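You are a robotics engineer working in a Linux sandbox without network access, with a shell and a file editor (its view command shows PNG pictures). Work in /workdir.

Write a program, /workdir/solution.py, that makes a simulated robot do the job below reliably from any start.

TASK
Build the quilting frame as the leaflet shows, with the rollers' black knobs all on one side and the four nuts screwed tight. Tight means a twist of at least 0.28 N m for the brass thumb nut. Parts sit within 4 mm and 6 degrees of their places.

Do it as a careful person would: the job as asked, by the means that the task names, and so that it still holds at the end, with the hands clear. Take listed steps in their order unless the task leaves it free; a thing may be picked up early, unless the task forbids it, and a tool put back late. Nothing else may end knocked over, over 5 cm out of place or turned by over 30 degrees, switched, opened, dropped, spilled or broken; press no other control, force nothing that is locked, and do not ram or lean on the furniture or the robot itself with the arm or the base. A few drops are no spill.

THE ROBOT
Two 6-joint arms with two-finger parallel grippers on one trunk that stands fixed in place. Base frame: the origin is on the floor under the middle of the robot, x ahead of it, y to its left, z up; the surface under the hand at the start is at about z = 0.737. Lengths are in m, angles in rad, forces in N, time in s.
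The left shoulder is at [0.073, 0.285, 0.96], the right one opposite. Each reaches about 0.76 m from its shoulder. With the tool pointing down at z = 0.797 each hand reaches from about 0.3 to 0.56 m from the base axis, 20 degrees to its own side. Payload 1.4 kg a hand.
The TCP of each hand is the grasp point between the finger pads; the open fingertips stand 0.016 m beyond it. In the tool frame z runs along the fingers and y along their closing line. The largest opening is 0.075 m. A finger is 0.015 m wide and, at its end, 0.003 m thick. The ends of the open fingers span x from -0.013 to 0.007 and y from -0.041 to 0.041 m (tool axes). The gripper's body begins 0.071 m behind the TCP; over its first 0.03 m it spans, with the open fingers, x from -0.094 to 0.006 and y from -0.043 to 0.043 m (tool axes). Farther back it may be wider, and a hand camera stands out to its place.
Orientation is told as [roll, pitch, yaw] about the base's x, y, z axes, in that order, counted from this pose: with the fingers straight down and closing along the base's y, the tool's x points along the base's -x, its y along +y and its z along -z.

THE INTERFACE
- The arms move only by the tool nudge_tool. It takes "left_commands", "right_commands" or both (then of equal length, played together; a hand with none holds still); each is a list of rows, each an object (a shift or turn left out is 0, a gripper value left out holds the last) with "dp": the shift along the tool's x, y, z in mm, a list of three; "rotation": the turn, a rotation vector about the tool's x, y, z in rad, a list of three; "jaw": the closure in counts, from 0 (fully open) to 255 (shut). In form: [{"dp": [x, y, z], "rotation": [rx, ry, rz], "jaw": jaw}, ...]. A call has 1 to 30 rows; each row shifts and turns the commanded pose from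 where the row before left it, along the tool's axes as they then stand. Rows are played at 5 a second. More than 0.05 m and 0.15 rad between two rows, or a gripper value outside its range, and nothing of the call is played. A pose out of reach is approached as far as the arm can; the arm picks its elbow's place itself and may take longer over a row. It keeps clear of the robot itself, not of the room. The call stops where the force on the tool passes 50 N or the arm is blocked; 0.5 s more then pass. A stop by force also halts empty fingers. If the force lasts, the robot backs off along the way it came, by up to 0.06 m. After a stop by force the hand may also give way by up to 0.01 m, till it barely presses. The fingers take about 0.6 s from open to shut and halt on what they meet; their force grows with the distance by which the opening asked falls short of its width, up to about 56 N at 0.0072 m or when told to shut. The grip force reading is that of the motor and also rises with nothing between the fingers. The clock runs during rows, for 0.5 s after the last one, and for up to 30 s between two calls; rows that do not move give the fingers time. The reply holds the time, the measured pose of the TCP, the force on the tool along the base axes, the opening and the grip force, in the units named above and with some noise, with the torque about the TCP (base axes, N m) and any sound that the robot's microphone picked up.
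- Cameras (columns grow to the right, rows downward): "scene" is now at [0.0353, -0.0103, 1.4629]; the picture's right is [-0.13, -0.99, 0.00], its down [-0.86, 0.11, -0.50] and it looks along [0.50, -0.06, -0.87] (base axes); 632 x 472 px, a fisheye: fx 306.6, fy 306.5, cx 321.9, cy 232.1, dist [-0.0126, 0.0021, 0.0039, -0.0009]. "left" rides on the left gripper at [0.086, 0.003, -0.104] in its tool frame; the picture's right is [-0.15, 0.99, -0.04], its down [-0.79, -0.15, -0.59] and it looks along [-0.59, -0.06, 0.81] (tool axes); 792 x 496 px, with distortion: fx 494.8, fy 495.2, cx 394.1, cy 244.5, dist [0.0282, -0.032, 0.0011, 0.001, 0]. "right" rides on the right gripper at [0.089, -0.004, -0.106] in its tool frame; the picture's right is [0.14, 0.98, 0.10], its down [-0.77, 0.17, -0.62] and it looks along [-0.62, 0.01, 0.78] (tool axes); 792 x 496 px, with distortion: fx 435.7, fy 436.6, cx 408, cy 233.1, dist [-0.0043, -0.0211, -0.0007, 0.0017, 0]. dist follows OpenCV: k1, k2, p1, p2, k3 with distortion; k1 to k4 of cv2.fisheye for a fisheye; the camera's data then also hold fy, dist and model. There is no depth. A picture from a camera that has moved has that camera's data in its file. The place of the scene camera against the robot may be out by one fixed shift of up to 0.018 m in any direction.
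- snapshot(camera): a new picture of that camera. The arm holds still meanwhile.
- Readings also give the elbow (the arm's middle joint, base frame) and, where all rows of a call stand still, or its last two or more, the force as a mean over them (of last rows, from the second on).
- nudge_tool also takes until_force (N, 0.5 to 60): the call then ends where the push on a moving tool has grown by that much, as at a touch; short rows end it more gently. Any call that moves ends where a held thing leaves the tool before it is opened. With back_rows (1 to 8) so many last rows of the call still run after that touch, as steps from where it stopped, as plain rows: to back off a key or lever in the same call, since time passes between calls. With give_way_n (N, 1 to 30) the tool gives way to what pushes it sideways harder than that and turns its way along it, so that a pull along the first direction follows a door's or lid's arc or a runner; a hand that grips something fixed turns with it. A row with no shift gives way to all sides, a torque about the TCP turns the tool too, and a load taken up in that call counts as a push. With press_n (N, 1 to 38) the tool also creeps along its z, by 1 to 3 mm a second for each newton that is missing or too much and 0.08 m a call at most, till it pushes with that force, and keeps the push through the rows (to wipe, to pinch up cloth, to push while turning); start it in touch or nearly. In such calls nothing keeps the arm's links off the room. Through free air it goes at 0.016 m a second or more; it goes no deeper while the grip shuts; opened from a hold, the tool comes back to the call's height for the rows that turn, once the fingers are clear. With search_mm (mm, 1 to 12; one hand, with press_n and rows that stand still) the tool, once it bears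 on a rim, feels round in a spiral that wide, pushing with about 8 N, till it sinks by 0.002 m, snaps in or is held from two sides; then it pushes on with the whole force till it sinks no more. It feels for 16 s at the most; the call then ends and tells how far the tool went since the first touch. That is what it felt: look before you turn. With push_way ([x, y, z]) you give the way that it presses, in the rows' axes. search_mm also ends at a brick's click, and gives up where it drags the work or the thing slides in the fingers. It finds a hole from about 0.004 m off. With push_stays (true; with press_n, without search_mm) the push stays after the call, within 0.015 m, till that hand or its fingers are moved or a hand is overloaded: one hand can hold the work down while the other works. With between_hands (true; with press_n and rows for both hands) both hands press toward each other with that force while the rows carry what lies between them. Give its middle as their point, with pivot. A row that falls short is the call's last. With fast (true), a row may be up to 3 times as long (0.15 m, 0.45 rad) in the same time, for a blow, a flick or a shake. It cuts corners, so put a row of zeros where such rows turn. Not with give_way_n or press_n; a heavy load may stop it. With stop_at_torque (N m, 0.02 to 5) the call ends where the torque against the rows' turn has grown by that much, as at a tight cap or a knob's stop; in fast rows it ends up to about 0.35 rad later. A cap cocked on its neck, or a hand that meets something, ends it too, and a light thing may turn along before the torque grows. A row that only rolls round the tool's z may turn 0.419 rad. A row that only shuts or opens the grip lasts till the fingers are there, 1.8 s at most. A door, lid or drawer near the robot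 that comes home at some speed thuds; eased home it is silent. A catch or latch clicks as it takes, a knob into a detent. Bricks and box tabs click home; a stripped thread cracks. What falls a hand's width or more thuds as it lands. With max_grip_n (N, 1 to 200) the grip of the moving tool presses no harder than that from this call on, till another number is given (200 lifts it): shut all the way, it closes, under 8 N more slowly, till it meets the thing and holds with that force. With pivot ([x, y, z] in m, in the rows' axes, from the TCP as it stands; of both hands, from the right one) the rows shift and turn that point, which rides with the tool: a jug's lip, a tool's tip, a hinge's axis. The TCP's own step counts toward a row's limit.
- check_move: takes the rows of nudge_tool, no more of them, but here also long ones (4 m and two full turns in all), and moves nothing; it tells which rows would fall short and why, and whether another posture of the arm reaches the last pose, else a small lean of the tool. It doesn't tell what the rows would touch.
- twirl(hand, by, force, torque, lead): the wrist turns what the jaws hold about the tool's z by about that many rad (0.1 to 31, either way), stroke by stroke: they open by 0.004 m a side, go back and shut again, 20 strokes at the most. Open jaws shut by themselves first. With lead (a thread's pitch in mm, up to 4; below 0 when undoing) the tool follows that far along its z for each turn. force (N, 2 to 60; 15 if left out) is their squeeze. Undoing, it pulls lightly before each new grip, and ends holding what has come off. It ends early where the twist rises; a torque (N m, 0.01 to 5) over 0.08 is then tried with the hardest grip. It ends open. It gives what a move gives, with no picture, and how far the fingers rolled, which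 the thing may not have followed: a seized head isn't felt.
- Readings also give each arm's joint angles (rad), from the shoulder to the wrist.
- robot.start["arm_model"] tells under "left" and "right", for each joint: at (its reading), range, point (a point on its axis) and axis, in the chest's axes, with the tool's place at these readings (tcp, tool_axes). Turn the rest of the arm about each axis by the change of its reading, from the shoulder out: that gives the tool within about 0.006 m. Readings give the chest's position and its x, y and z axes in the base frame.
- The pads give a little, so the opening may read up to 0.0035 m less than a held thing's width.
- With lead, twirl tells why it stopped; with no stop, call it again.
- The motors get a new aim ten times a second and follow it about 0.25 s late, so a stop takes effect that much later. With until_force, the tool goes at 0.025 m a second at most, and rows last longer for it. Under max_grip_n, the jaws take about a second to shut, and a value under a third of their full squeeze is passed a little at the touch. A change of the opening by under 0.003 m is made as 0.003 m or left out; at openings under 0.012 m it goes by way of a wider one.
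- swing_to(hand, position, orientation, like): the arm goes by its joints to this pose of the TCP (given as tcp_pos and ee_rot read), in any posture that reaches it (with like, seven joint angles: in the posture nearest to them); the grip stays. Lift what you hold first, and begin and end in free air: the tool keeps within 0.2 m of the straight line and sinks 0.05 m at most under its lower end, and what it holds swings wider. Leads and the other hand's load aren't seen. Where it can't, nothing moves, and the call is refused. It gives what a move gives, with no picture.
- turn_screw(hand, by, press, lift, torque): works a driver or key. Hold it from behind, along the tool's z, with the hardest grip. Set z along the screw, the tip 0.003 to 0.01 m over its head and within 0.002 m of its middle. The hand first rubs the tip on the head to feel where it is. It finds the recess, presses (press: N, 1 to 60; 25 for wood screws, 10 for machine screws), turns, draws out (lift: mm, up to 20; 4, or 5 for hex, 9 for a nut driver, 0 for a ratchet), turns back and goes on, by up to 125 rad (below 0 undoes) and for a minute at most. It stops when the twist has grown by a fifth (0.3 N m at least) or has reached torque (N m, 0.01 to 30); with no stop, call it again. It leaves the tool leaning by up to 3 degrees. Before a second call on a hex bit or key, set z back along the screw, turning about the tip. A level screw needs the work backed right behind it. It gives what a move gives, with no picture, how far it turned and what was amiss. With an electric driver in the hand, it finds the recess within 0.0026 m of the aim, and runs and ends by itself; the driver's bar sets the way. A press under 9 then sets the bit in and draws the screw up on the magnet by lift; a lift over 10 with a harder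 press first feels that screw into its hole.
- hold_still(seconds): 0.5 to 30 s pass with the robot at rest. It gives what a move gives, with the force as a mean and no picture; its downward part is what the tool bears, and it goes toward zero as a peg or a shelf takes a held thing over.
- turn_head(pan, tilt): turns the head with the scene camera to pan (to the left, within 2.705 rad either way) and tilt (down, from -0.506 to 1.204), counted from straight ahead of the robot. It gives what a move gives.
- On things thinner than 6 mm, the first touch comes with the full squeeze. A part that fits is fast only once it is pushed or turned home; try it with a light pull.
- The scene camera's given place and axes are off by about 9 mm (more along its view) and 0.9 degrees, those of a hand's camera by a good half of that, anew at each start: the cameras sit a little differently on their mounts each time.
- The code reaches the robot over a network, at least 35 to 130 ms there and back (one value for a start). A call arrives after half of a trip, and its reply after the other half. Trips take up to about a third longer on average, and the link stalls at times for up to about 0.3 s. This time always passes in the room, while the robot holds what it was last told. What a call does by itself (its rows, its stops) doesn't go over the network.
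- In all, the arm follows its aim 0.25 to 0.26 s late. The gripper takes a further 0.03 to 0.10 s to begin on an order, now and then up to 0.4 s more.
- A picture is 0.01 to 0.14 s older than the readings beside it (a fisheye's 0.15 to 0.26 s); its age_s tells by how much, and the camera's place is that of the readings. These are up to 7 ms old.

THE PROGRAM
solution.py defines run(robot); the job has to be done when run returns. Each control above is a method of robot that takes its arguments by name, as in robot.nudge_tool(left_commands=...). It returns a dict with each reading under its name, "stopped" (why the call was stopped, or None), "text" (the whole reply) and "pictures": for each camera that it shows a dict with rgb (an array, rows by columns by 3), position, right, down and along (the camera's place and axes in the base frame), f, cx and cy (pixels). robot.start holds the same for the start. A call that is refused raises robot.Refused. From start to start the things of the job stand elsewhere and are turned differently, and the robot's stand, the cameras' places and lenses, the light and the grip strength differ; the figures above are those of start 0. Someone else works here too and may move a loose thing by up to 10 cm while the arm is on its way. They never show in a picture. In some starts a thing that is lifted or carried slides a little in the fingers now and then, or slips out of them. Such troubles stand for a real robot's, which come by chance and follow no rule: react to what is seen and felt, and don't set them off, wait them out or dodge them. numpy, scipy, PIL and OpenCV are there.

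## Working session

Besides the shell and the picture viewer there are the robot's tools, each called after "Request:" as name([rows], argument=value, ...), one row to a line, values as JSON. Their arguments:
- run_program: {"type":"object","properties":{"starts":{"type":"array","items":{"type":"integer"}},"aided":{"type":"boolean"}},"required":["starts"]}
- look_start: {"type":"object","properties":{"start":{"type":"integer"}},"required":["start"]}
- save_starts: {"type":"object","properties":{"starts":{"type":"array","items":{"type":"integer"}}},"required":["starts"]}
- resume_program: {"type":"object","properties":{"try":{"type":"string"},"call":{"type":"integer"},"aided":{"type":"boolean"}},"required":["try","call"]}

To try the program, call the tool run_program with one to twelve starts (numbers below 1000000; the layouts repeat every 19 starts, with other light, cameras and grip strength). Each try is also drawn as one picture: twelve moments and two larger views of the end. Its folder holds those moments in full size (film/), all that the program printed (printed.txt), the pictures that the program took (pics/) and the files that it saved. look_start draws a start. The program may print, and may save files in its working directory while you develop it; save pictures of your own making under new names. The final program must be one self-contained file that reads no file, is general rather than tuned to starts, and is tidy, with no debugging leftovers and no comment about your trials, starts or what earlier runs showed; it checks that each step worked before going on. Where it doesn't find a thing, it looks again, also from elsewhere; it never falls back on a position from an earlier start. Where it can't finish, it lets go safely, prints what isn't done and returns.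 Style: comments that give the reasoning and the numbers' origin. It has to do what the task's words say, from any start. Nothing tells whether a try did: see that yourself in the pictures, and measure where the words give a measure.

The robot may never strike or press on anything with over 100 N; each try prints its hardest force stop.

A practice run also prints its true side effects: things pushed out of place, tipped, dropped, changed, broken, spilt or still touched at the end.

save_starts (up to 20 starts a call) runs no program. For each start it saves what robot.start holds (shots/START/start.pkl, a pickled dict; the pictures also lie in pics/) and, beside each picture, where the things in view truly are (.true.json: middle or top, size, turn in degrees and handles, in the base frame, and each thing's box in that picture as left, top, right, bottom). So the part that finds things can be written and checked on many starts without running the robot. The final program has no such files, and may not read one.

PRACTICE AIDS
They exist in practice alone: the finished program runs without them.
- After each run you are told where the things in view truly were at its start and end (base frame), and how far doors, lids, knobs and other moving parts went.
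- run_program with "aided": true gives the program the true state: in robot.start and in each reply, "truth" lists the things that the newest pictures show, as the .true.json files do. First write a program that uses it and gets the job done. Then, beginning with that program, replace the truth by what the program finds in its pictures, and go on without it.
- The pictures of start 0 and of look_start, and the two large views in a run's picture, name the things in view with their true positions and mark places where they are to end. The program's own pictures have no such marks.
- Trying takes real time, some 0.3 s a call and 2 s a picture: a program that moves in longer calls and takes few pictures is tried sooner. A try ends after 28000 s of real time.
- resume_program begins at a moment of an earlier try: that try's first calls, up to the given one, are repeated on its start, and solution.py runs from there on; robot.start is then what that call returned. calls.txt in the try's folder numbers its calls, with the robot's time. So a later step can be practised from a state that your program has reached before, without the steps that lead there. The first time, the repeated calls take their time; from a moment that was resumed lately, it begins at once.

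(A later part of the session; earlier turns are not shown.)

```bash
cd /workdir; cat src/f_plan.py
```

```text
# ------------------------------------------------------------------------------------------
# Clearance
# ------------------------------------------------------------------------------------------
def skin(corners, spacing):
    """Points all over the faces of a block."""
    C = np.reshape(corners, (2, 2, 2, 3))
    weights = []
    for axis in range(3):
        count = int(norm(np.diff(C, axis=axis), axis=3).max() / spacing) + 2
        weights.append(np.linspace([1, 0], [0, 1], count))
    grid = np.einsum('ia,jb,kc,abcx->ijkx', *weights, C)
    outer = np.ones(grid.shape[:3], bool)
    outer[1:-1, 1:-1, 1:-1] = False
    return grid[outer]


def hand_balls(arm):
    """The shut hand as balls: middles, radii, and which way each moves as the jaws open.  The
    radii hold a margin, 2 mm at the fingertips and more farther back, where errors are larger."""
    fingers = [skin(s.corners, (5 + 2 * (i % 3)) * MM) for i, s in enumerate(finger_shapes(0)[:6])]
    palm = skin(box([-44, 0, -72], [102, 86, 20], UNKNOWN).corners, 9 * MM)
    balls = [[-44, 0, z, 36 if z > -170 else 55] for z in range(-100, -261, -20)]   # motors
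    balls += [[x, arm.side * x / 15, -120, 7] for x in range(-10, 81, 10)]          # camera's stalk
    balls += [[90, arm.side * 6, -121, 13], [*apply(arm.camera, [0, 0, -.015]) / MM, 9]]
    balls = np.array(balls) * MM
    points = np.vstack([*fingers, palm, balls[:, :3]])
    radii = np.r_[np.zeros(len(points) - len(balls)), balls[:, 3]]
    sides = np.concatenate([np.full(len(f), 1 if i > 2 else -1) for i, f in enumerate(fingers)])
    return (points, radii + 2 * MM + .03 * norm(points - EZ * FINGER_TIP * MM, axis=1),
            np.r_[sides, np.zeros(len(points) - len(sides))])


SKINS = {kind: np.vstack([skin(box(s.middle / MM, 2 * s.half / MM, UNKNOWN).corners, 10 * MM)
                          for s in solids if s.material != HOLE])
         for kind, solids in SHAPES.items() if kind != 'board'}


def box_distance(points, middle, half, axis=None):
    """Signed distance to a box, or to the cylinder about one of its axes."""
    d = abs(points - middle)
    if axis is None:
        d = d - half
    else:
        d = np.c_[d[:, axis] - half[axis], np.hypot(d[:, axis - 1], d[:, axis - 2]) - half[axis - 1]]
    return np.sqrt((d.clip(0) ** 2).sum(1)) + d.max(1).clip(None, 0)


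def segment_distance(points, a, b):
    share = np.clip((points - a) @ (b - a) / ((b - a) @ (b - a)), 0, 1)
    return norm(points - a - share[:, None] * (b - a), axis=1)


# ------------------------------------------------------------------------------------------
# Planning
# ------------------------------------------------------------------------------------------
FAR = .04  # clearances beyond this make no difference


class Grip:
    """The tool's pose on a part, the width between the pads, and the opening to come with."""

    def __init__(self, relative, width, opening, cost):
        self.relative, self.width, self.opening, self.cost = relative, width, opening, cost


class Place:
    """Where a part can be put: on a parent, entered from so many mm above."""

    def __init__(self, kind, parent, relative, entry=0, supports=()):
        self.kind, self.parent, self.relative = kind, parent, relative
        self.entry, self.supports = entry, supports
        self.part = None


def symmetries(kind):
    """The turns of a part about its origin that make no difference to the frame."""
    round_about = np.arange(24) * 15 * DEG
    vectors = dict(leg=np.outer(round_about[::6], EZ), rail=[0 * EZ, np.pi * EZ],
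                   keeper=[0 * EZ, np.pi * EZ, np.pi * EX, np.pi * EY],
                   roller=np.outer(round_about, EX), nut=np.outer(round_about, EZ))[kind]
    return [pose(turn(v)) for v in vectors]


def pinches(kind):
    """Where pads can take a part: closing line, middle (mm), width, room to add, and cost."""
    angles = np.arange(12) * 15 * DEG
    if kind == 'leg':
        return ([(way, [0, 0, z], LEG_SIDE, 22, (66 - z) / 100) for way in (EX, EY) for z in (66, 60, 52)]
                + [(turn(a * EZ) @ EX, [0, 0, LEG_BODY + 22], 7.5, 24, 1.0) for a in angles])
    if kind == 'roller':
        return [(turn(a * EX) @ EY, [x, 0, 0], ROLLER_DIAMETER, 13, abs(x - 8) / 60)
                for a in angles for x in (-32, 8, 48)]
    if kind == 'nut':
        return ([(turn(a * EZ) @ EX, [0, 0, 0], NUT_DIAMETER, 18, 0) for a in angles]
                + [(EZ, [0, 0, 0], NUT_HEIGHT, 18, 1.0)])
    height = RAIL_HEIGHT if kind == 'rail' else KEEPER_HEIGHT
    found = [(way, [x, 0, 0], width, room, (x / 40) ** 2 + 6 / room - .3) for x in (-55, -21, 0, 21, 55)
             for way, width in ((EY, BAR_WIDTH), (EZ, height)) for room in (20, 9)]
    if kind == 'rail':  # by a tooth, the fingers in two notches: for a rail that lies far and crosswise
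        found += [(EX, [x, 0, 0], NOTCH_PITCH - NOTCH_WIDTH, 9, 1.5) for x in (-21, 21)]
    return found


class Planner:
    """Chooses arms, grips and ways so that all is in reach and nothing gets touched."""

    def __init__(self, world):
        self.world = world
        self.balls = {arm: hand_balls(arm) for arm in world.arms}

    def gap(self, points, radii, skip=()):
        """Least distance from some balls to the parts, the table, the leaflet and the robot's deck."""
        w = self.world
        local = apply(inverse(w.board.pose), points)
        d = np.minimum.reduce([
            local[:, 2] + BOARD_SIZE[2] * w.mm,
            box_distance(local, [.55, 0, 0], [.3, .45, .26]),           # the leaflet stands in here
            box_distance(points, [0, 0, .82], [.165, .44, .03]) - .02,  # the robot keeps 2 cm off it
            box_distance(points, [-.04, 0, 1], [.06, .06, .6], 2)])     # the head's mast
        gap = min(FAR, (d - radii).min())
        radii = np.broadcast_to(radii, len(points))
        for body in w.known():
            if body in skip or isinstance(body.parent, Arm):
                continue
            local = apply(inverse(body.pose), points) / w.scale
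            near = box_distance(local, *body.bounds) * w.scale - radii < gap
            for solid in body.solids if near.any() else ():
                if solid.material != HOLE:
                    d = box_distance(local[near], solid.middle, solid.half, solid.axis)
                    gap = min(gap, (d * w.scale - radii[near]).min())
        return gap

    def hand_gap(self, arm, q, M, opening, skip=(), load=None):
        """Clearance of a hand at M and of its load, from all things and both arms."""
        points, radii, sides = self.balls[arm]
        points = points + np.outer(sides * opening / 2, EY)
        outer = (points[:, 2] > -.09) | (points[:, 0] > 0)  # all but the wrist itself
        if load:
            carried = apply(load.relative, SKINS[load.kind] * self.world.scale)
            points, radii = np.vstack([points, carried]), np.r_[radii, np.zeros(len(carried))]
            outer = np.r_[outer, np.ones(len(carried), bool)]
        points = apply(M, points)
        gap = self.gap(points, radii, skip)
        other = self.world.other(arm)
        own, far = arm.chain(q)[1], other.chain(other.q)[1]
        limbs = [(own[1] - .1 * EZ, own[1], .07), (own[1], own[2], .055), (far[1] - .1 * EZ, far[2], .07),
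                 (far[2], far[3], .07), (far[4], other.pose[:3, 3], .08),
                 (far[5], apply(other.pose, other.camera[:3, 3]), .04)]
        return min(gap, *((segment_distance(points[outer], a, b) - radii[outer]).min() - r for a, b, r in limbs))

    def strain(self, arm, M, rise, margin=.07):
        """Cost of working at M for the joints, with room to rise; infinite if out of reach."""
        if M[2, 2] > -.2 or arm.room(arm.solve(shifted(M, .03 * unit(arm.points[1] - M[:3, 3])))) < -.15:
            return np.inf
        room = arm.room(arm.reach(M))
        if room > 0 and rise:
            room = min(room, arm.room(arm.reach(shifted(M, rise * EZ))) + .03)
        return (max(0, .3 - room) / .2) ** 2 if room > margin else np.inf

    def crowding(self, arm, M, opening, rise, skip=(), slack=0.0):
        """Cost of the nearness of things at M and above; infinite if something is in the way."""
        q = arm.reach(M)
        gaps = [self.hand_gap(arm, q, shifted(M, h * EZ), opening, skip) for h in (0, .006, rise / 2, rise, .05)]
        if min(gaps) < -slack:
            return np.inf
        # What lies under the fingertips is always near, so judge by the gaps higher up.
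        return .6 * max(0, 1 - gaps[1] / .006) + .6 * max(0, 1 - gaps[-1] / .02)

    def grips(self, kind, M):
        """All grips worth trying on a part that lies at M."""
        mm, found = self.world.mm, []
        corners = np.vstack([s.corners for s in SHAPES[kind]]) * self.world.scale
        for way, middle, width, room, cost in pinches(kind):
            middle, down = np.array(middle) * mm, -M[2, :3]
            lean = abs(down @ way)
            if lean > (.9 if kind == 'roller' else .6):
                continue
            down = unit(down - (down @ way) * way)
            # The fingertips end 3 mm short of the part's underside, or of a notch's floor.
            extent = (corners - middle) * ([0, 1, 1] if kind in ('rail', 'keeper', 'roller') else 1)
            floor = (NOTCH_DEPTH - RAIL_HEIGHT / 2) * mm if way is EX and kind == 'rail' else (extent @ down).max()
            depth = min(floor - 3 * MM, 9 * MM if kind == 'roller' else FINGER_TIP * MM)
            for y, tilt in itertools.product((way, -way), np.arange(-30, 76, 7.5) * DEG):
                z = turn(-y * tilt) @ down
                x = np.cross(y, z)
                lowest = FINGER_TIP * (z @ down) + max(FINGER_FRONT * (x @ down), -3 * (x @ down))
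                # The pad's middle over the stretch that meets the part goes onto the part's middle.
                pad = 2 * MM * x + max(0, FINGER_TIP * MM - 2 * MM - depth) * z
                p = middle - pad + (pad @ down + depth - lowest * MM) * down
                # A tilt of about 15 degrees lets the camera see a whole bar, and under a nut.
                found.append(Grip(pose(np.c_[x, y, z], p), width * mm, width * mm + room * MM,
                                  cost + (tilt - 15 * DEG) ** 2 + lean ** 2))
        return found

    def goals(self, place):
        M = self.world.where(place)
        return [M @ S for S in symmetries(place.kind)]

    def transfer(self, part, place, at=None, limit=np.inf):
        """The cheapest (cost, arm, grip) that takes a part to a place in one grip, or None.
        at: plan as if the part lay there."""
        actual, part.pose = part.pose, part.pose if at is None else at
        rise, options, memo = place.entry * self.world.mm + .012, [], {}

        def once(function, arm, M, *more):
            key = (function.__name__, arm.side, (M.round(3) + 0.0).tobytes(), *more)
            if key not in memo:
                memo[key] = function(arm, M, *more)
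            return memo[key]

        goals = self.goals(place)
        for arm, grip in itertools.product(self.world.arms, self.grips(part.kind, part.pose)):
            cost = grip.cost + self.strain(arm, part.pose @ grip.relative, .025)
            for goal in goals if cost < limit else ():
                M = goal @ grip.relative
                options.append((cost + once(self.strain, arm, M, rise) + (1 + M[2, 2]) / 2, arm, grip, goal))
        best = None
        for cost, arm, grip, goal in sorted(options, key=lambda option: option[0]):
            if cost >= limit:
                break
            cost += once(self.crowding, arm, part.pose @ grip.relative, grip.opening, .025)
            if cost < limit:
                cost += once(self.crowding, arm, goal @ grip.relative, grip.opening, rise, (part,))
            if cost < limit:
                limit, best = cost, (cost, arm, grip)
        part.pose = actual
        return best

    def best_turn(self, arm, place, opening):
        """Which of its symmetries suits the part in a hand best at a place; None if none does."""
        M, rise = self.world.where(place), place.entry * self.world.mm + .012
        grip, best = inverse(arm.held.relative), (np.inf, None)
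        for S in symmetries(place.kind):
            cost = self.strain(arm, M @ S @ grip, rise, .03) + np.arccos(-(M @ S @ grip)[2, 2]) ** 2
            if cost < best[0]:
                cost += self.crowding(arm, M @ S @ grip, opening, rise, slack=.005)
            if cost < best[0]:
                best = cost, S
        return best[1]

    def free_spots(self, part, arms, roll=0.0):
        """Places on the mat or the base to lay a part down, the handiest for these arms first."""
        w, spots = self.world, []
        for x, y, yaw in itertools.product(np.arange(-.13, .14, .026), np.arange(-.35, .26, .025),
                                           [0] if part.kind == 'nut' else np.arange(-60, 91, 30) * DEG):
            M = w.on(w.board, pose(turn(yaw * EZ) @ turn(roll * EX), [x, y, 0]))
            ways = [M[:2, 3] - arm.foot for arm in arms]
            spots.append((sum(((norm(way) - .42) / .12) ** 2 + 1 - (unit(way) @ M[:2, 0]) ** 2 for way in ways), M))
        tried = []
        for _, M in sorted(spots, key=lambda spot: spot[0]):
            M = w.rest(part.kind, M)
            around = apply(M, SKINS[part.kind] * w.scale)
            if any(norm(difference(M, N) * [1, 1, 1, .06, .06, .06]) < .05 for N in tried):
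                continue
            if np.ptp(w.floors(around)) < MM and self.gap(around + .012 * EZ, 0, (part,)) > .0115:
                tried.append(M)
                relative = inverse(w.board.pose) @ M
                yield Place(part.kind, w.board, pose(relative[:3, :3], relative[:3, 3] / w.scale))

    def relay(self, part, place, spots, limit):
        """The cheapest (cost, arm, grip, spot) to pass a part on by way of some spot, or None."""
        best = None
        for spot in spots:
            first = self.transfer(part, spot, limit=limit)
            second = first and self.transfer(part, place, self.world.where(spot), limit - first[0])
            if second:
                limit = first[0] + second[0]
                best = (limit, *first[1:], spot)
                if second[0] < .7:
                    break
        return best

    def strokes(self, nut_pose, skip=()):
        """How to turn a nut that ends at this pose: arm, tilt, and the yaws at which a stroke
        begins and ends.  Far studs take a tilted hand, which then swings round the stud."""
        best = (0, None, 0, 0, 0)
        for arm, tilt in itertools.product(self.world.arms, np.arange(10, 56, 5) * DEG):
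            out = nut_pose[:2, 3] - arm.foot
            yaws = np.arctan2(out[1], out[0]) + np.arange(-100, 101, 5) * DEG
            run = []
            for yaw in yaws:
                M = self.nut_grip(nut_pose, yaw, tilt)
                free = (self.strain(arm, M, .012) < 1.2
                        and self.hand_gap(arm, arm.reach(M), M, .042, skip) > 0)
                run = run + [yaw] if free else []
                if run and run[-1] - run[0] - .3 * tilt > best[0]:
                    best = (run[-1] - run[0] - .3 * tilt, arm, tilt, run[-1], run[0])
        return best[1:]

    def nut_grip(self, nut_pose, yaw, tilt):
        """The fingertips' lowest corners 3.5 mm above a nut's underside, beside its axis."""
        M = tool_pose([0, 0, 0], yaw, tilt)
        pad, corner = apply(M, np.array([[2.5, 0, 12], [FINGER_FRONT, 0, FINGER_TIP]]) * MM)
        bottom = nut_pose[:3, 3] - EZ * NUT_HEIGHT / 2 * self.world.mm
        return shifted(M, bottom - [pad[0], pad[1], corner[2] - 3.5 * MM])

    def way(self, arm, goal):
        """Joint readings that lead to a true pose clear of everything: up, across and down, no
        higher than needed, so that a part that slips has less far to fall."""
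        ends = [arm.q, arm.reach(goal, .02)]
        if ends[1] is None:
            raise Trouble(f'the {arm.name} arm does not reach {goal[:3, 3].round(3)}')
        poses = [arm.true_pose(q) for q in ends]
        least = min(0, *(self.hand_gap(arm, q, M, arm.opening, load=arm.held) for q, M in zip(ends, poses)))
        best = (-np.inf, None)
        for height, inward in itertools.product((0, .1, .14, .18, .22, .27, .33), (0, .07)):
            corners = [self.raised(arm, q, M, self.world.board.pose[2, 3] + height, inward * bool(height))
                       for q, M in zip(ends, poses)]
            path, worst = self.eased(arm, [ends[0], *corners, ends[1]]), 0
            for q in path:
                M = arm.true_pose(q)
                gap = self.hand_gap(arm, q, M, arm.opening, load=arm.held)
                # The arm cuts corners at speed: 25 mm to spare, less only near the ends.
                spare = min(.025, *(.25 * norm(difference(M, end) * [1, 1, 1, .15, .15, .15]) for end in poses))
                worst = min(worst, gap + .004 - spare) if gap > least - .003 else -np.inf
                if worst <= best[0]:
                    break
            if worst > best[0]:
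                best = worst, path
            if worst >= 0:
                break
        if best[1] is None:
            raise Trouble(f'no free way for the {arm.name} arm')
        return best[1]

    @staticmethod
    def raised(arm, q, M, height, inward):
        """The posture with the tool lifted to a height; by the shoulder alone if out of reach."""
        out = np.r_[M[:2, 3] - arm.foot, 0]
        rise = max(0, height - M[2, 3])
        lifted = arm.reach(shifted(M, rise * EZ - inward * unit(out) * np.sign(norm(out) - .38)))
        return q - np.eye(6)[1] * min(rise / norm(out), q[1]) if lifted is None else lifted

    @staticmethod
    def eased(arm, corners):
        """Rows through some postures, at most about 28 mm apart and shorter toward each end."""
        path = []
        for a, b in zip(corners, corners[1:]):
            length = max(norm(arm.chain(a)[0][:3, 3] - arm.chain(b)[0][:3, 3]), .25 * abs(b - a).max())
            count = int(np.ceil(length / .018))
            path += [a + (b - a) * (1 - np.cos(np.pi * (i + 1) / count)) / 2 for i in range(count)]
        return path or [corners[-1]]
```

```bash
cd /workdir; cat src/g_job.py; cat dev/dbg.py dev/build.sh dev/ed.py
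```

```text
def frame_places(base):
    """The leaflet's steps.  Within a step the far places come first: the hand then never has
    to reach over what it has built."""
    def place(kind, x, y, z, entry, supports=(), yaw=0.0):
        return Place(kind, base, flat(np.array([x, y, z]) * MM, yaw), entry, supports)

    sides, rail_top = (SOCKET_Y, -SOCKET_Y), LEG_BODY + RAIL_HEIGHT
    legs = [place('leg', x, y, 0, TENON) for x in (SOCKET_X, -SOCKET_X) for y in sides]
    rails = [place('rail', 0, y, LEG_BODY + RAIL_HEIGHT / 2, STUD, legs[i::2]) for i, y in enumerate(sides)]
    rollers = [place('roller', k * NOTCH_PITCH, 0, rail_top - NOTCH_DEPTH + AXLE / 2, 19, rails, -np.pi / 2)
               for k in (1, 0, -1)]
    keepers = [place('keeper', 0, y, rail_top + KEEPER_HEIGHT / 2, STUD - RAIL_HEIGHT, legs[i::2])
               for i, y in enumerate(sides)]
    nuts = [place('nut', *leg.relative[:2, 3] / MM, LEG_BODY + STUD + NUT_HEIGHT / 2 - 4.5, 4.5, [leg])
            for leg in legs]
    return legs + rails + rollers + keepers + nuts


SLIP = np.array([5 * MM, .7 * MM, 5 * MM, 1.5 * DEG, 6 * DEG, 1.5 * DEG])  # between the pads
SHOVE = spread(8, 0, 0, 4)                                               # along the mat
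PITCH = 1.25  # the studs' thread is M8


class Builder:
    """The job itself.  Each step looks before it acts, and checks what came of it."""

    def __init__(self, robot):
        self.link = Link(robot)
        self.world = World(self.link)
        self.finder, self.planner = Finder(self.world), Planner(self.world)
        self.places = frame_places(self.world.base)
        self.grip, self.tight = None, []

    # --- getting about
    def park(self, arm):
        """Out to the side, where the arm hides nothing from the head camera."""
        w, goal = self.world, tool_pose([.25, .5 * arm.side, .99], .8 * arm.side)
        if norm(arm.pose[:3, 3] - goal[:3, 3]) > .04:
            blind = w.board.relative is None  # at the start the hands are above everything
            arm.follow(self.planner.eased(arm, [arm.q, arm.reach(goal)]) if blind else self.planner.way(arm, goal))
            w.refresh()

    def travel(self, arm, goal):
        self.world.refresh()
        self.park(self.world.other(arm))
        arm.follow(self.planner.way(arm, goal))
        self.world.refresh()

    def rise(self, arm, height, step=.008):
        """Straight up; where the arm is too short for that, up and back along the fingers."""
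        start = arm.true_pose(arm.q)
        for share in (0, .3, .7):
            path = arm.line(shifted(start, height * unit(EZ - share * 3 * start[:3, 2])), step)
            if path:
                break
        arm.follow(path or self.planner.eased(arm, [arm.q, self.planner.raised(arm, arm.q, start, start[2, 3] + height, 0)]))
        self.world.refresh()

    def view(self, point, suspects=None, swing=0.0, arm=None):
        """Look at a point with a hand's camera, below the fingertips, where nothing hides it."""
        w, options = self.world, []
        for arm, yaw, tilt in itertools.product([arm] if arm else w.arms, np.arange(-1.2, 1.3, .4), (-.15, .1, .35)):
            out = point[:2] - arm.foot
            M = tool_pose(0 * EZ, np.arctan2(out[1], out[0]) + yaw, tilt)
            sight = M[:3, :3] @ [-.4, 0, .92]
            eye = point + sight / sight[2] * (w.board.pose[2, 3] + .27 - point[2])
            M = shifted(M, eye - apply(M, arm.camera[:3, 3]))
            hidden = cast(w.known() + [DECK], eye, [point - eye])[0][0] < .88
            options.append((self.planner.strain(arm, M, 0) + (yaw - swing) ** 2 / 2 + tilt + 2 * hidden + 2 * norm(out), arm, M))
        for cost, arm, M in sorted(options, key=lambda option: option[0]):
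            if cost < np.inf and self.planner.gap(apply(M, self.planner.balls[arm][0]), self.planner.balls[arm][1]) > .02:
                self.travel(arm, M)
                if arm.opening < .07:
                    arm.jaws(.075)
                return w.look(arm, suspects)
        return self.overview()

    def overview(self, suspects=None):
        for arm in self.world.arms:
            self.park(arm)
        return self.world.look(None, suspects)

    # --- finding
    def survey(self):
        """Find the board, then what stands in its holders, then the loose parts."""
        w = self.world
        for arm in w.arms:
            self.park(arm)
        for pan, tilt in ((0, 1.05), (.3, .95), (-.3, .95), (0, 1.2)):
            self.link.call('turn_head', pan=pan, tilt=tilt)
            picture = w.snapshot()
            if self.finder.board(picture):
                break
        else:
            raise Trouble('the project board is not to be seen')
        for k, leg in enumerate(b for b in w.bodies if b.kind == 'leg'):
            hole = np.array([(k - 1.5) * RACK_PITCH, RACK_Y, RACK_HEIGHT]) * MM
            w.put(leg, w.board, w.on(w.board, flat(hole)), spread(.6, .3, .2, 2))
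        for arm, y in itertools.product(w.arms[::-1], (.1, .33)):
            picture = self.view(apply(w.board.pose, [0, y * arm.side, 0]), arm=arm)
        for k, roller in enumerate(b for b in w.bodies if b.kind == 'roller'):
            notch = np.array([CRADLE_X, CRADLE_Y + (k - 1) * CRADLE_PITCH, CRADLE_AXIS]) * MM
            self.finder.choose(picture, roller, [w.on(w.board, flat(notch, yaw)) for yaw in (0, np.pi)],
                               np.array([3, .5, .3, 0, 0, 3]) * 1e-3, GOOD_MATCH)
        picture = self.overview()
        for kind in ('nut', 'rail', 'keeper'):
            self.finder.parts(picture, kind)

    def loose(self, kind):
        return [b for b in self.world.known(kind) if all(place.part is not b for place in self.places)]

    def inspect(self, part):
        """The head camera is too coarse to be trusted: see from near that a part is there, and
        on which face it lies."""
        w = self.world
        points = apply(part.pose, SKINS[part.kind] * w.scale)
        top = np.r_[part.pose[:2, 3], points[:, 2].max()]
        along = part.pose[:2, 2 if part.kind == 'leg' else 0]
        picture = self.view(top)
        w.forget(part)
        self.finder.parts(picture, part.kind, [(top, np.arctan2(along[1], along[0]))])

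    def search(self, kind):
        """Seek the missing parts of a kind from the head.  If none is at hand then, go over the
        work area with the hands, beginning where one was last seen or else behind the leg rack."""
        w = self.world
        last = next((b.pose[:2, 3] for b in w.missing(kind) if b.pose[2, 3]), apply(w.board.pose, [0, -.5, 0])[:2])
        if w.missing(kind):
            self.finder.parts(self.overview(), kind)
        for part in [b for b in self.loose(kind) if b.rough]:
            self.inspect(part)
        spots = apply(w.board.pose, [[x, y, 0] for x in (0, -.18, .16) for y in np.arange(-.48, .5, .16)])
        spots = sorted([np.r_[last, spots[0, 2]], *spots], key=lambda spot: norm(spot[:2] - last))
        for swing, spot in itertools.product((0, .8), spots):
            if self.loose(kind):
                return
            self.finder.parts(self.view(spot, swing=swing), kind)

    def confirm(self, picture, body):
        """Raise unless a body showed where it is believed; it then counts as missing."""
        if body.match < GOOD_MATCH and body.seen > 8:
            self.world.forget(body)
            raise Trouble(f'a {body.kind} is not where it was expected')

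    # --- taking and putting
    def choose(self, place):
        """Which part to take how, and where to: its place, or a spot for a change of grip."""
        w, planner = self.world, self.planner
        self.search(place.kind)
        goal = w.where(place)[:3, 3]
        parts = sorted(self.loose(place.kind), key=lambda b: norm(b.pose[:3, 3] - goal))
        if not parts:
            raise Trouble(f'no {place.kind} is to be seen')
        for arm in w.arms:
            self.park(arm)
        best = (np.inf,)
        for part in parts:
            plan = planner.transfer(part, place, limit=best[0] - .2) if best[0] > .5 else None
            if plan:
                best = (*plan, place, part)
        for part in parts:
            if best[0] > 2:
                plan = planner.relay(part, place, self.relay_spots(part, place), best[0] - 1)
                best = (*plan, part) if plan else best
        if len(best) == 1:
            raise Trouble(f'no way to get a {place.kind} to its place')
        return best[1:]

    def relay_spots(self, part, place):
        """A leg waits in a free socket, a keeper bar on the rollers, anything else lies flat."""
        w = self.world
        if part.kind == 'leg':
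            return [Place('leg', w.base, p.relative, p.entry) for p in self.places[3::-1] if not p.part and p is not place]
        arms = [min(w.arms, key=lambda arm: norm(arm.foot - M[:2, 3])) for M in (part.pose, w.where(place))]
        spots = list(itertools.islice(self.planner.free_spots(part, arms), 10))
        if part.kind == 'keeper':
            height = LEG_BODY + RAIL_HEIGHT - NOTCH_DEPTH + (AXLE + ROLLER_DIAMETER + KEEPER_HEIGHT) / 2
            spots.insert(0, Place('keeper', w.base, flat([0, 0, height * MM])))
        return spots

    def take(self, part, arm, grip):
        w = self.world

        def above(height):
            return shifted(part.pose @ grip.relative, height * EZ)

        arm.jaws(grip.opening)
        self.travel(arm, above(.04))
        for height in (.016, .004):
            before = part.pose
            self.confirm(w.look(arm, {part: SHOVE}), part)
            if norm(difference(part.pose, before) * [1, 1, 1, 0, 0, .06]) > .008:
                raise Trouble(f'a {part.kind} has moved')
            arm.move(above(height), .007)
        narrow = grip.opening - grip.width < .012
        miss = arm.settle(above(0), within=(1, 1, 1, 25, 25, 25) if narrow else (1.6, 1.6, 1, 25, 25, 25), tries=4)
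        if norm(miss[:3]) > .005:
            raise Trouble(f'the hand does not get to a {part.kind}')
        # Shut gently first, so that the part is centred and not flicked away.
        arm.jaws(0, 12)
        arm.jaws(0)
        if not -.004 < arm.opening - grip.width < .002:
            arm.jaws(grip.opening)
            w.forget(part)
            raise Trouble(f'the grip missed a {part.kind}')
        w.refresh()
        w.put(part, arm, self.squared(arm, part, grip), np.array([.8, .4, .8, 8, 14, 8]) * 1e-3)
        arm.held, self.grip = part, grip
        self.rise(arm, .025 + (STUD * w.mm if part.pose[2, 3] > w.base.pose[2, 3] + .06 else 0), .005)
        self.check_grip(arm)

    @staticmethod
    def squared(arm, part, grip):
        """A part's pose once the pads have centred it and turned it square to themselves."""
        relative, planned = inverse(arm.pose) @ part.pose, inverse(grip.relative)
        relative = turned(relative, np.cross(relative[:3, :3] @ grip.relative[:3, 1], EY), 0 * EZ)
        relative[1, 3] = planned[1, 3]
        return arm.pose @ relative

    def check_grip(self, arm, loaded=False, suspects=None):
        """See how the part sits in the fingers now."""
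        if arm.opening < self.grip.width / 2:
            raise Trouble(f'a {arm.held.kind} slipped out of the fingers')
        self.world.loosen(arm.held, SLIP / 12)
        return self.world.look(arm, {arm.held: SLIP, **(suspects or {})}, loaded)

    def put(self, arm, place):
        """Bring the held part over its place, lower it in, let go and see how it sits."""
        w, part = self.world, arm.held
        S = self.planner.best_turn(arm, place, self.grip.opening)
        if S is None:
            raise Trouble(f'a {part.kind} cannot be put down with this grip')
        entry = place.entry * w.mm

        def above(height):
            return shifted(w.where(place) @ S @ inverse(part.relative), height * EZ)

        self.travel(arm, above(entry + .016))
        self.check_grip(arm, suspects={w.base: SHOVE})
        if entry:
            arm.move(above(entry + .004), .004)
            for _ in range(3):
                self.check_grip(arm)
                tip = apply(part.relative, -EZ * TENON * w.mm * (part.kind == 'leg'))
                before = arm.q
                yaw = dict(leg=20, nut=200).get(part.kind, 8)
                arm.settle(above(entry + .003), tip, (.7, .7, 1.5, 20, 20, yaw), tries=4)
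                if before is arm.q:
                    break
        self.lower(arm, above, entry)
        self.let_go(arm, place, S)

    def lower(self, arm, above, entry):
        """Down in stages.  Where the part bears on a rim, a light push and a small spiral with
        some twisting let it find the opening."""
        part, stalls = arm.held, 0

        def height():
            return (arm.true_pose(arm.q) @ part.relative - above(0) @ part.relative)[2, 3]

        while True:
            goal = max(height() - .011, -.003)
            arm.move(above(goal), .004, 0 * EZ)
            print('      lower', round(goal * 1000, 1), round(height() * 1000, 1))
            if goal > -.003 and height() < goal + .003:
                continue
            if not entry:
                return
            self.check_grip(arm, loaded=True)
            before = height()
            print('      seen', round(height() * 1000, 1))
            if before < .0012:
                return
            self.wiggle(arm, above(before), .003 + .0015 * stalls, 3 + 3 * (before < entry - .004))
            print('      wiggled', round(height() * 1000, 1))
            if height() < .002:
                return
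            stalls += height() > before - .003
            if stalls == 3:
                self.rise(arm, entry + .012 - height(), .004)
                raise Trouble(f'a {part.kind} does not go in')

    @staticmethod
    def wiggle(arm, M, radius, push):
        path, middle = [], (M @ arm.held.relative)[:3, 3]
        for i, share in enumerate([*np.linspace(0, 1, 25), .6, .2, 0]):
            offset = share * radius * turn(i * np.pi / 4 * EZ)[:, 0]
            twist = share * 10 * radius * np.sin(i * 1.2) * EZ
            path.append(arm.reach(shifted(turned(M, twist, middle), offset), .01))
        arm.follow([q for q in path if q is not None] or [arm.q], -push * EZ)

    def let_go(self, arm, place, S):
        w, part = self.world, arm.held
        arm.follow([arm.q])  # takes the load off
        arm.jaws(self.grip.opening)
        arm.held = None
        w.loosen(w.base, spread(1, 0, 0, .4))
        deviations = spread(.6, 1.5, .7, 2 * (part.kind == 'leg')) if place.entry else spread(2, .5, 0, 2)
        w.put(part, place.parent, w.where(place) @ S, deviations)
        self.rise(arm, .035)
        picture = w.look(arm, {w.base: SHOVE, part: spread(3, 8, 4, 3)})
        self.confirm(picture, part)
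        miss = difference(part.pose, w.where(place) @ S)
        print('      sits', miss * 1000, part.match)
        if place.entry and (norm(miss[:3]) > .0025 or norm(miss[3:5]) > 2.5 * DEG):
            raise Trouble(f'a {part.kind} does not sit right')
        if place.entry:  # its seat now tells its pose better than a picture does
            w.put(part, place.parent, w.where(place) @ S, spread(.35, .1, .05, 2 * (part.kind == 'leg')))
        place.part = part

    def fill(self, place):
        for _ in range(4):
            if place.part:
                return
            arm = next((arm for arm in self.world.arms if arm.held), None)
            if arm:
                spots = itertools.chain([place], self.relay_spots(arm.held, place))
                target = next((s for s in spots if self.planner.best_turn(arm, s, self.grip.opening) is not None), place)
            else:
                arm, grip, target, part = self.choose(place)
                print('TAKE', part.kind, self.places.index(place), arm.name, target is place, np.arccos(-(part.pose @ grip.relative)[2, 2]) / DEG, grip.width)
                self.take(part, arm, grip)
            self.put(arm, target)
        raise Trouble(f'a {place.kind} does not get to its place')

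    def recover(self):
        """After trouble: note what has fallen, and get empty hands clear of the work."""
        w = self.world
        for arm in w.arms:
            if arm.held and arm.opening < self.grip.width / 2:
                w.forget(arm.held)
                arm.held = None
            w.refresh()
            if not arm.held and w.board.relative is not None and self.planner.hand_gap(arm, arm.q, arm.pose, arm.opening) < .015:
                self.rise(arm, .04)

    def persist(self, step, *arguments):
        for attempt in range(6):
            try:
                if attempt:
                    self.recover()
                return step(*arguments)
            except Trouble as trouble:
                print(f'Trying again, as {trouble}.')
                reason = trouble
        raise reason

    def build(self):
        if self.world.board.relative is None:
            self.persist(self.survey)
        for place in self.places:
            self.persist(self.fill, place)


def run(robot):
    builder = Builder(robot)
    builder.build()
"""Development hooks: logging, overlays, checkpoints. Not part of the final program."""
import sys, os, pickle, time, glob
os.environ.setdefault('OPENBLAS_NUM_THREADS','1')
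sys.path.insert(0,'/workdir/dev')
import sol
from sol import *
np.set_printoptions(precision=1,suppress=True,linewidth=170)
NAMES={'frame leg':'leg','notched rail':'rail','quilt roller':'roller','keeper bar':'keeper','brass thumb nut':'nut','frame base':'base','project board':'board'}
class Rec:
    def __init__(s,robot,n0=0):
        s.robot=robot; s.start=robot.start; s.Refused=robot.Refused; s.n=n0; s.truth=robot.start.get('truth')
        s.f=open('log.pkl','wb'); s.put('start',{},robot.start)
    def put(s,n,k,r):
        r=dict(r); r['pictures']={c:{a:b for a,b in p.items() if a!='rgb'} for c,p in r.get('pictures',{}).items()}
        pickle.dump((n,k,r),s.f); s.f.flush()
    def __getattr__(s,n):
        if n.startswith('__'): raise AttributeError(n)
        def f(**k):
            try: r=getattr(s.robot,n)(**k)
            except s.Refused as e: print('   REFUSED',n,e); raise
            s.n+=1; s.put(n,k,r); s.truth=r.get('truth',s.truth)
            ex=[l for l in r['text'].split('\n') if not l.startswith(('t:','left_','right_','chest','head pan','taken','left joints allow','right joints allow'))]
            if ex or r['stopped']: print('   #%d %s:'%(s.n,n),r['stopped'],'|'.join(ex)[:400])
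            return r
        return f
def overlay(w,pic,sc=1):
    scn=w.scenery(pic)
    E=Edges(pic,scn,[b for b in scn if b.kind not in ('arm','robot')])
    im=cv2.resize(pic.rgb[...,::-1].astype(np.uint8),None,fx=sc,fy=sc,interpolation=cv2.INTER_CUBIC)
    if len(E.pixels):
        o,wt=E.candidates(pic,4); _,bel=nearest_edges(o,wt,0*o[:,0],1.2)
        for p,b in zip(E.pixels,bel): cv2.circle(im,tuple((((p+.5)*sc-.5)*16).round().astype(int)),14,(0,255,0) if b>.4 else (0,0,255),-1,cv2.LINE_AA,4)
    return im[::-1,::-1].copy() if pic.arm else im
def dump(obj,link,f):
    r=link.robot; link.robot=None
    try: pickle.dump(obj,open(f,'wb'))
    finally: link.robot=r
_absorb=World.absorb
SAVE=[True]
def absorb(w,pic,*a,**k):
    n=getattr(w.link.robot,'n',0); name=pic.arm.name if pic.arm else 'scene'; t=time.process_time()
    if SAVE[0]:
        os.makedirs('dbg',exist_ok=True); rgb,tn,bl=pic.rgb,pic.tones,pic.blurs
        pic.rgb=cv2.imencode('.jpg',rgb.astype(np.uint8),[1,98,cv2.IMWRITE_JPEG_SAMPLING_FACTOR,0x111111])[1]; pic.tones=None; pic.blurs={}
        dump((w,pic,a,k),w.link,'dbg/%04d.pkl'%n); pic.rgb,pic.tones,pic.blurs=rgb,tn,bl
    before={b:b.relative for b in w.known()}; h=pic.pose.copy()
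    _absorb(w,pic,*a,**k)
    d=difference(pic.pose,h); s=''
    for b in w.known():
        if b.seen>6:
            e=difference(b.relative,before[b]); big=norm(e[:3])>.001 or norm(e[3:])>.017
            if big or b.match<.65 or isinstance(b.parent,Arm): s+=' %s%d:%.2f/%d'%(b.kind[:3],w.bodies.index(b),b.match,b.seen)+('%s%s'%(e[:3]*1000,e[3:]/DEG) if big else '')
    T=getattr(w.link.robot,'truth',None)
    if T and pic.arm and pic.arm.held: s+=' '+held_error(w,pic.arm.held,T)
    print('  look #%d %s cam %.1fmm %.2fdeg s=%.4f f=%.2f (%.1fs)'%(n,name,norm(d[:3])*1000,norm(d[3:])/DEG,w.scale,pic.arm.fingers.match if pic.arm else 0,time.process_time()-t),s)
    if SAVE[0]: cv2.imwrite('dbg/%04d.jpg'%n,overlay(w,pic),[1,88])
World.absorb=absorb
def loadlook(run,n):
    w,pic,a,k=pickle.load(open(glob.glob('/workdir/runs/%03d_*'%run)[0]+'/dbg/%04d.pkl'%n,'rb'))
    pic.rgb=cv2.imdecode(pic.rgb,1).astype(np.float32); pic.tones=tones_of(pic.rgb); SAVE[0]=False
    for b in w.bodies: b.solids=SHAPES[b.kind]; b.__dict__.setdefault('rough',False)
    for x in w.arms:
        if not hasattr(x,'leads'): x.leads,x.leads_P=LEADS.ravel(),np.diag(LEADS_SPREAD.ravel()**2)
    return w,pic,a,k
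def from_truth(w,things):
    """rough start values from the truth, for experiments"""
    g={}
    for t in things: g.setdefault(NAMES[t['name']],[]).append(t)
    w.scale=g['roller'][0]['size'][0]/.302; yaw=g['roller'][0]['yaw']*DEG
    r=np.mean([t['centre'] for t in g['roller']],0); l=np.mean([t['centre'] for t in g['leg']],0); c=(r*395+l*338)/733; c[2]=g['nut'][0]['foot_top_z'][0]
    w.put(w.board,None,flat(c,yaw),spread(3,2,0,.7))
    w.put(w.base,w.board,w.on(w.board,flat([.035,0,.02])),spread(1,0,0,.5))
    for k in ('leg','rail','roller','keeper','nut'):
        for b,t in zip([b for b in w.bodies if b.kind==k],g[k]):
            p=np.array(t['centre'])
            if k=='leg': p[2]=c[2]+20*w.mm
            if k=='roller': p=p-turn(EZ*t['yaw']*DEG)[:,0]*4.5*w.mm
            w.put(b,w.board,flat(p,t['yaw']*DEG),spread(2,.5,0,1*(k!='nut')))
def compare(w,truth):
    out=[]
    for t in truth:
        k=NAMES[t['name']]; off={'leg':51,'base':-10,'board':7}.get(k,0)
        ds=[apply(b.pose,[0,0,off*w.mm])-t['centre'] for b in w.known(k)]
        if ds: out.append('%s%s'%(k[:3],min(ds,key=norm)*1000))
    print('  vs truth',*out)
def resume(robot,run,n):
    w,pic,a,k=loadlook(run,n); w.link.robot=Rec(robot,n); w.absorb(pic,*a,**k); SAVE[0]=True
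    return w,w.link.robot
OFF={'leg':[0,0,50.8],'base':[0,0,-10],'roller':[4.7,0,0]}
def held_error(w,h,T):
    def err(b):
        c=apply(b.pose,np.array(OFF.get(b.kind,[0,0,0]))*w.mm); ts=[t for t in T if NAMES.get(t['name'])==b.kind]
        if not ts: return None,None
        t=min(ts,key=lambda t:norm(c-t['centre'])); return (c-t['centre'])*1000,t
    e,t=err(h)
    if t is None: return ''
    refs=sorted([b for b in w.known()[1:] if b is not h],key=lambda b:norm(b.pose[:3,3]-h.pose[:3,3]))[:5]
    r=[x for x in (err(b)[0] for b in refs) if x is not None and norm(x)<15]
    return 'ERR%s tilt %s/%.1f'%(e-(np.mean(r[:3],0) if r else 0),t['tilt'],np.arccos(min(1,abs(h.pose[2,2])))/DEG)
def start(robot):
    b=Builder(Rec(robot)); b.world.builder=b; return b
def again(robot,run,n):
    w,r=resume(robot,run,n); return w.builder
#!/bin/bash
cd /workdir && cat src/[a-z]_*.py > dev/sol.py && python3 -m py_compile dev/sol.py
import re
def sub(f,a,b,n=1):
    p='/workdir/src/'+f; s=open(p).read()
    assert s.count(a)>=1,(f,a)
    assert n!=1 or s.count(a)==1,(f,a,s.count(a))
    open(p,'w').write(s.replace(a,b))
def between(f,a,b,new):
    p='/workdir/src/'+f; s=open(p).read()
    i=s.index(a); j=s.index(b,i) if b else len(s)
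    open(p,'w').write(s[:i]+new+s[j:])
```

```bash
cd /workdir; cat runs/016_start3/solution.py; echo -----; cat runs/020_start3/solution.py; cat dev/plantest.py dev/findtest.py dev/truthlog.py dev/mont.py
```

```text
import sys; sys.path.insert(0,'/workdir/dev')
from dbg import *
def run(robot):
    b=again(robot,15,492); w=b.world; R=w.link.robot; P=b.planner
    place=b.places[11]; nut=place.part=w.bodies[13]
    seat=lambda: w.on(w.base,flat([*place.supports[0].part.relative[:2,3],(LEG_BODY+RAIL_HEIGHT+KEEPER_HEIGHT+NUT_HEIGHT/2)*MM]))
    gap=lambda: (nut.pose-seat())[2,3]
    w.put(nut,w.base,shifted(seat(),gap()*EZ),spread(.3,1,0,0))
    arm,tilt,y0,y1=P.strokes(seat(),(nut,))
    print(arm.name,tilt/DEG,y0/DEG,y1/DEG,gap())
    def T(tag):
        t=min([t for t in R.truth if 'nut' in t['name']],key=lambda t:norm(t['centre']-nut.pose[:3,3]))
        k=[t for t in R.truth if 'keeper' in t['name']][0]
        w.refresh(); F=arm.value('contact_force'); M=arm.value('moment')+np.cross(arm.pose[:3,3]-nut.pose[:3,3],F)
        yaw=yaw_of(pose(arm.pose[:3,:3]@DOWN))
        print('   ',tag,t['centre'],t['yaw'],t['tilt'],'keeper',k['centre'],k['yaw'],'gap %.1f'%(gap()*1000),'Mz %.2f'%M[2],F,'open %.1f'%(arm.opening*1000),'yaw %.1f'%(yaw/DEG),'miss',difference(arm.pose,P.nut_grip(nut.pose,yaw,tilt))*1000)
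    def arc(a,c,step=.11):
        n=int(abs(c-a)/step)+1
        return [arm.reach(P.nut_grip(nut.pose,y,tilt),.01) for y in np.linspace(a,c,n+1)[1:]]
    arm.jaws(.042)
    b.travel(arm,shifted(P.nut_grip(nut.pose,y1,tilt),.02*EZ)); w.look(arm)
    arm.move(P.nut_grip(nut.pose,y1,tilt),.005); w.look(arm)
    for i in range(30):
        arm.follow(arc(y1,y0)); T('back'); w.look(arm)
        arm.settle(P.nut_grip(nut.pose,y0,tilt),(0,0,.012),(1.5,1.5,1.2,30,30,60),3)
        T('set'); arm.jaws(0,12); T('shut')
        arm.follow(arc(y0,y1),-1*EZ); T('turned %d'%i)
        last=gap()<.0004
        nut.relative=shifted(nut.relative,-EZ*min(max(gap(),0),PITCH*MM*(y0-y1)/2/np.pi)); w.loosen(nut,spread(0,.2,0,0))
        arm.follow([arm.q]); arm.jaws(.042)
        if i<2: w.look(arm)
        if last: break
    arm.follow(arc(y1,y0)); T('back'); w.look(arm)
-----
import sys; sys.path.insert(0,'/workdir/dev')
from dbg import *
def run(robot):
    b=again(robot,16,674); w=b.world; R=w.link.robot; P=b.planner
    place=b.places[11]; nut=place.part; arm=w.arms[0]; tilt=40*DEG
    def T(tag):
        t=min([t for t in R.truth if 'nut' in t['name']],key=lambda t:norm(t['centre']-nut.pose[:3,3]))
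        k=[t for t in R.truth if 'keeper' in t['name']][0]; l=[t for t in R.truth if 'leg' in t['name']][0]
        w.refresh(); F=arm.value('contact_force'); M=arm.value('moment')
        yaw=yaw_of(pose(arm.pose[:3,:3]@DOWN))
        rate=(arm.reach(P.nut_grip(nut.pose,yaw-.01,tilt),0)-arm.reach(P.nut_grip(nut.pose,yaw,tilt),0))/.01
        lag=arm.aim_q-arm.q-arm.lead_terms(arm.q,np.sign(rate))@arm.leads
        print('   ',tag,t['centre'],t['yaw'],t['tilt'],'leg',l['yaw'],'kp',k['yaw'],'M',M.tolist(),F,'g %.0f'%arm.value('grip_force'),'op %.1f'%(arm.opening*1000),'yaw %.1f'%(yaw/DEG),'miss',difference(arm.pose,P.nut_grip(nut.pose,yaw,tilt))[:3]*1000,'lagT %.2f'%((lag*STIFFNESS*rate)[[0,4,5]].sum()))
    def arc(a,c,step=.11):
        n=int(abs(c-a)/step)+1
        return [arm.reach(P.nut_grip(nut.pose,y,tilt),.01) for y in np.linspace(a,c,n+1)[1:]]
    y=57*DEG
    for force in (0,12,20,30,200):
        arm.follow(arc(y,10*DEG)); y=10*DEG; w.look(arm); T('back')
        arm.settle(P.nut_grip(nut.pose,y,tilt),(0,0,.012),(1.5,1.5,1.5,30,30,60),3)
        T('set')
        if force: arm.jaws(0,force); T('shut %d'%force)
        for i in range(8):
            arm.follow(arc(y,y-5*DEG),0*EZ); y-=5*DEG; T('turn')
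        arm.follow([arm.q],0*EZ); arm.jaws(.042); T('open')
    w.look(arm)
import sys; sys.path.insert(0,'/workdir/dev')
from dbg import *
import json
def world(s):
    st=pickle.load(open('/workdir/shots/%d/start.pkl'%s,'rb')); w=World(Link(type('r',(),{'start':st})))
    T={}
    for f in glob.glob('/workdir/shots/%d/pics/*.true.json'%s):
        j=json.load(open(f)); j=j if isinstance(j,list) else j['things']
        for t in j: T[(t['name'],tuple(t['centre']))]=t
    T=[t for t in T.values() if t['name'] in NAMES]
    from_truth(w,T)
    return w,T,st
def park(w):
    for a in w.arms: a.q=a.reach(tool_pose([.25,a.side*.5,.97],a.side*.8,0))
    w.refresh()
if __name__=='__main__':
  for s in map(int,sys.argv[1:]):
    w,T,st=world(s); park(w); P=Planner(w); t0=time.time(); print('== start',s,w.board.pose[:3,3]*1000); done=[]; out=''
    for pl in frame_places(w.base):
        best=None; cand=[b for b in w.known(pl.kind) if b not in done]
        for b in cand:
            r=P.transfer(b,pl,limit=best[0] if best else np.inf)
            if r: best=(*r,b)
        if best:
            c,a,g,b=best; M=b.pose@g.relative; out+=' %s:%s%.1f/t%d/w%d'%(pl.kind[:3],a.name[0],c,np.arccos(-M[2,2])/DEG+.5,g.width*1000)
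        else: out+=' %s:NONE'%pl.kind[:3]; b=cand[0] if cand else [x for x in w.bodies if x.kind==pl.kind and x not in done][0]
        w.put(b,w.base,w.where(pl),np.zeros(6)); done.append(b)
        if pl.kind=='nut':
            M=shifted(b.pose,-EZ*7*w.mm); w.put(b,w.base,M,np.zeros(6)); a,t,y0,y1=P.strokes(M)
            out+=' [D%d %s t%d %d..%d]'%(min(norm(M[:2,3]-x.foot) for x in w.arms)*1000,a and a.name[0],t/DEG+.5,y0/DEG,y1/DEG)
    print(out,'%.0fs'%(time.time()-t0),flush=True)
import sys; sys.path.insert(0,'/workdir/dev')
from plantest import *
SAVE[0]=False
for s in map(int,sys.argv[1:]):
    wt,T,st=world(s); w=World(wt.link); F=Finder(w); p=Picture(st['pictures']['scene']); w.refresh(); t0=time.time()
    ok=F.board(p); o='%d board %s %.2f %.2f %s'%(s,ok,w.board.match,w.base.match,difference(w.board.pose,wt.board.pose)*1000)
    if ok:
        for b,x in zip([b for b in w.bodies if b.kind=='leg'],(-1.5,-.5,.5,1.5)): w.put(b,w.board,w.on(w.board,flat(np.array([x*70,RACK_Y,20])*MM)),spread(.5,.3,0,2))
        for b,y in zip([b for b in w.bodies if b.kind=='roller'],(-1,0,1)): w.put(b,w.board,w.on(w.board,flat(np.array([CRADLE_X,CRADLE_Y+60*y,18])*MM)),spread(.5,.3,0,0))
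        for k in ('nut','keeper','rail'):
            F.parts(p,k); o+=' | '+k
            for b in w.known(k): o+=' %.0f'%min([norm((b.relative-c.relative)[:2,3])*1000 for c in wt.known(k)]+[999])
        cv2.imwrite('/tmp/f%d.png'%s,overlay(w,p,1.5)[150:550,100:900])
    print(o,'%.1fs'%(time.time()-t0),flush=True)
import pickle,sys,glob,numpy as np
f=open(glob.glob('/workdir/runs/%03d_*'%int(sys.argv[1]))[0]+'/log.pkl','rb'); L=[]
while True:
    try: L.append(pickle.load(f))
    except EOFError: break
last=None; n0=int(sys.argv[3]) if len(sys.argv)>3 else 0
for i,(n,k,r) in enumerate(L):
    s=[(t['centre'],t['yaw'],t['tilt']) for t in r.get('truth') or [] if sys.argv[2] in t['name']]
    if s and s!=last: print(i+n0,n,s); last=s
import sys,cv2,numpy as np
# usage: mont.py out cols scale files...
out,cols,sc=sys.argv[1],int(sys.argv[2]),float(sys.argv[3])
ims=[]
for f in sys.argv[4:]:
    i=cv2.imread(f)
    if i is None: print('missing',f); continue
    if ('left' in f or 'right' in f) and 'film' not in f: i=i[::-1,::-1].copy()
    i=cv2.resize(i,None,fx=sc,fy=sc,interpolation=cv2.INTER_CUBIC if sc>1 else cv2.INTER_AREA)
    cv2.putText(i,f.split('/')[-1][:-4],(3,14),0,0.45,(0,255,255),1)
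    ims.append(i)
H=max(i.shape[0] for i in ims);W=max(i.shape[1] for i in ims)
ims=[cv2.copyMakeBorder(i,0,H-i.shape[0],0,W-i.shape[1],0) for i in ims]
while len(ims)%cols: ims.append(np.zeros_like(ims[0]))
cv2.imwrite(out,np.vstack([np.hstack(ims[k:k+cols]) for k in range(0,len(ims),cols)]))
```

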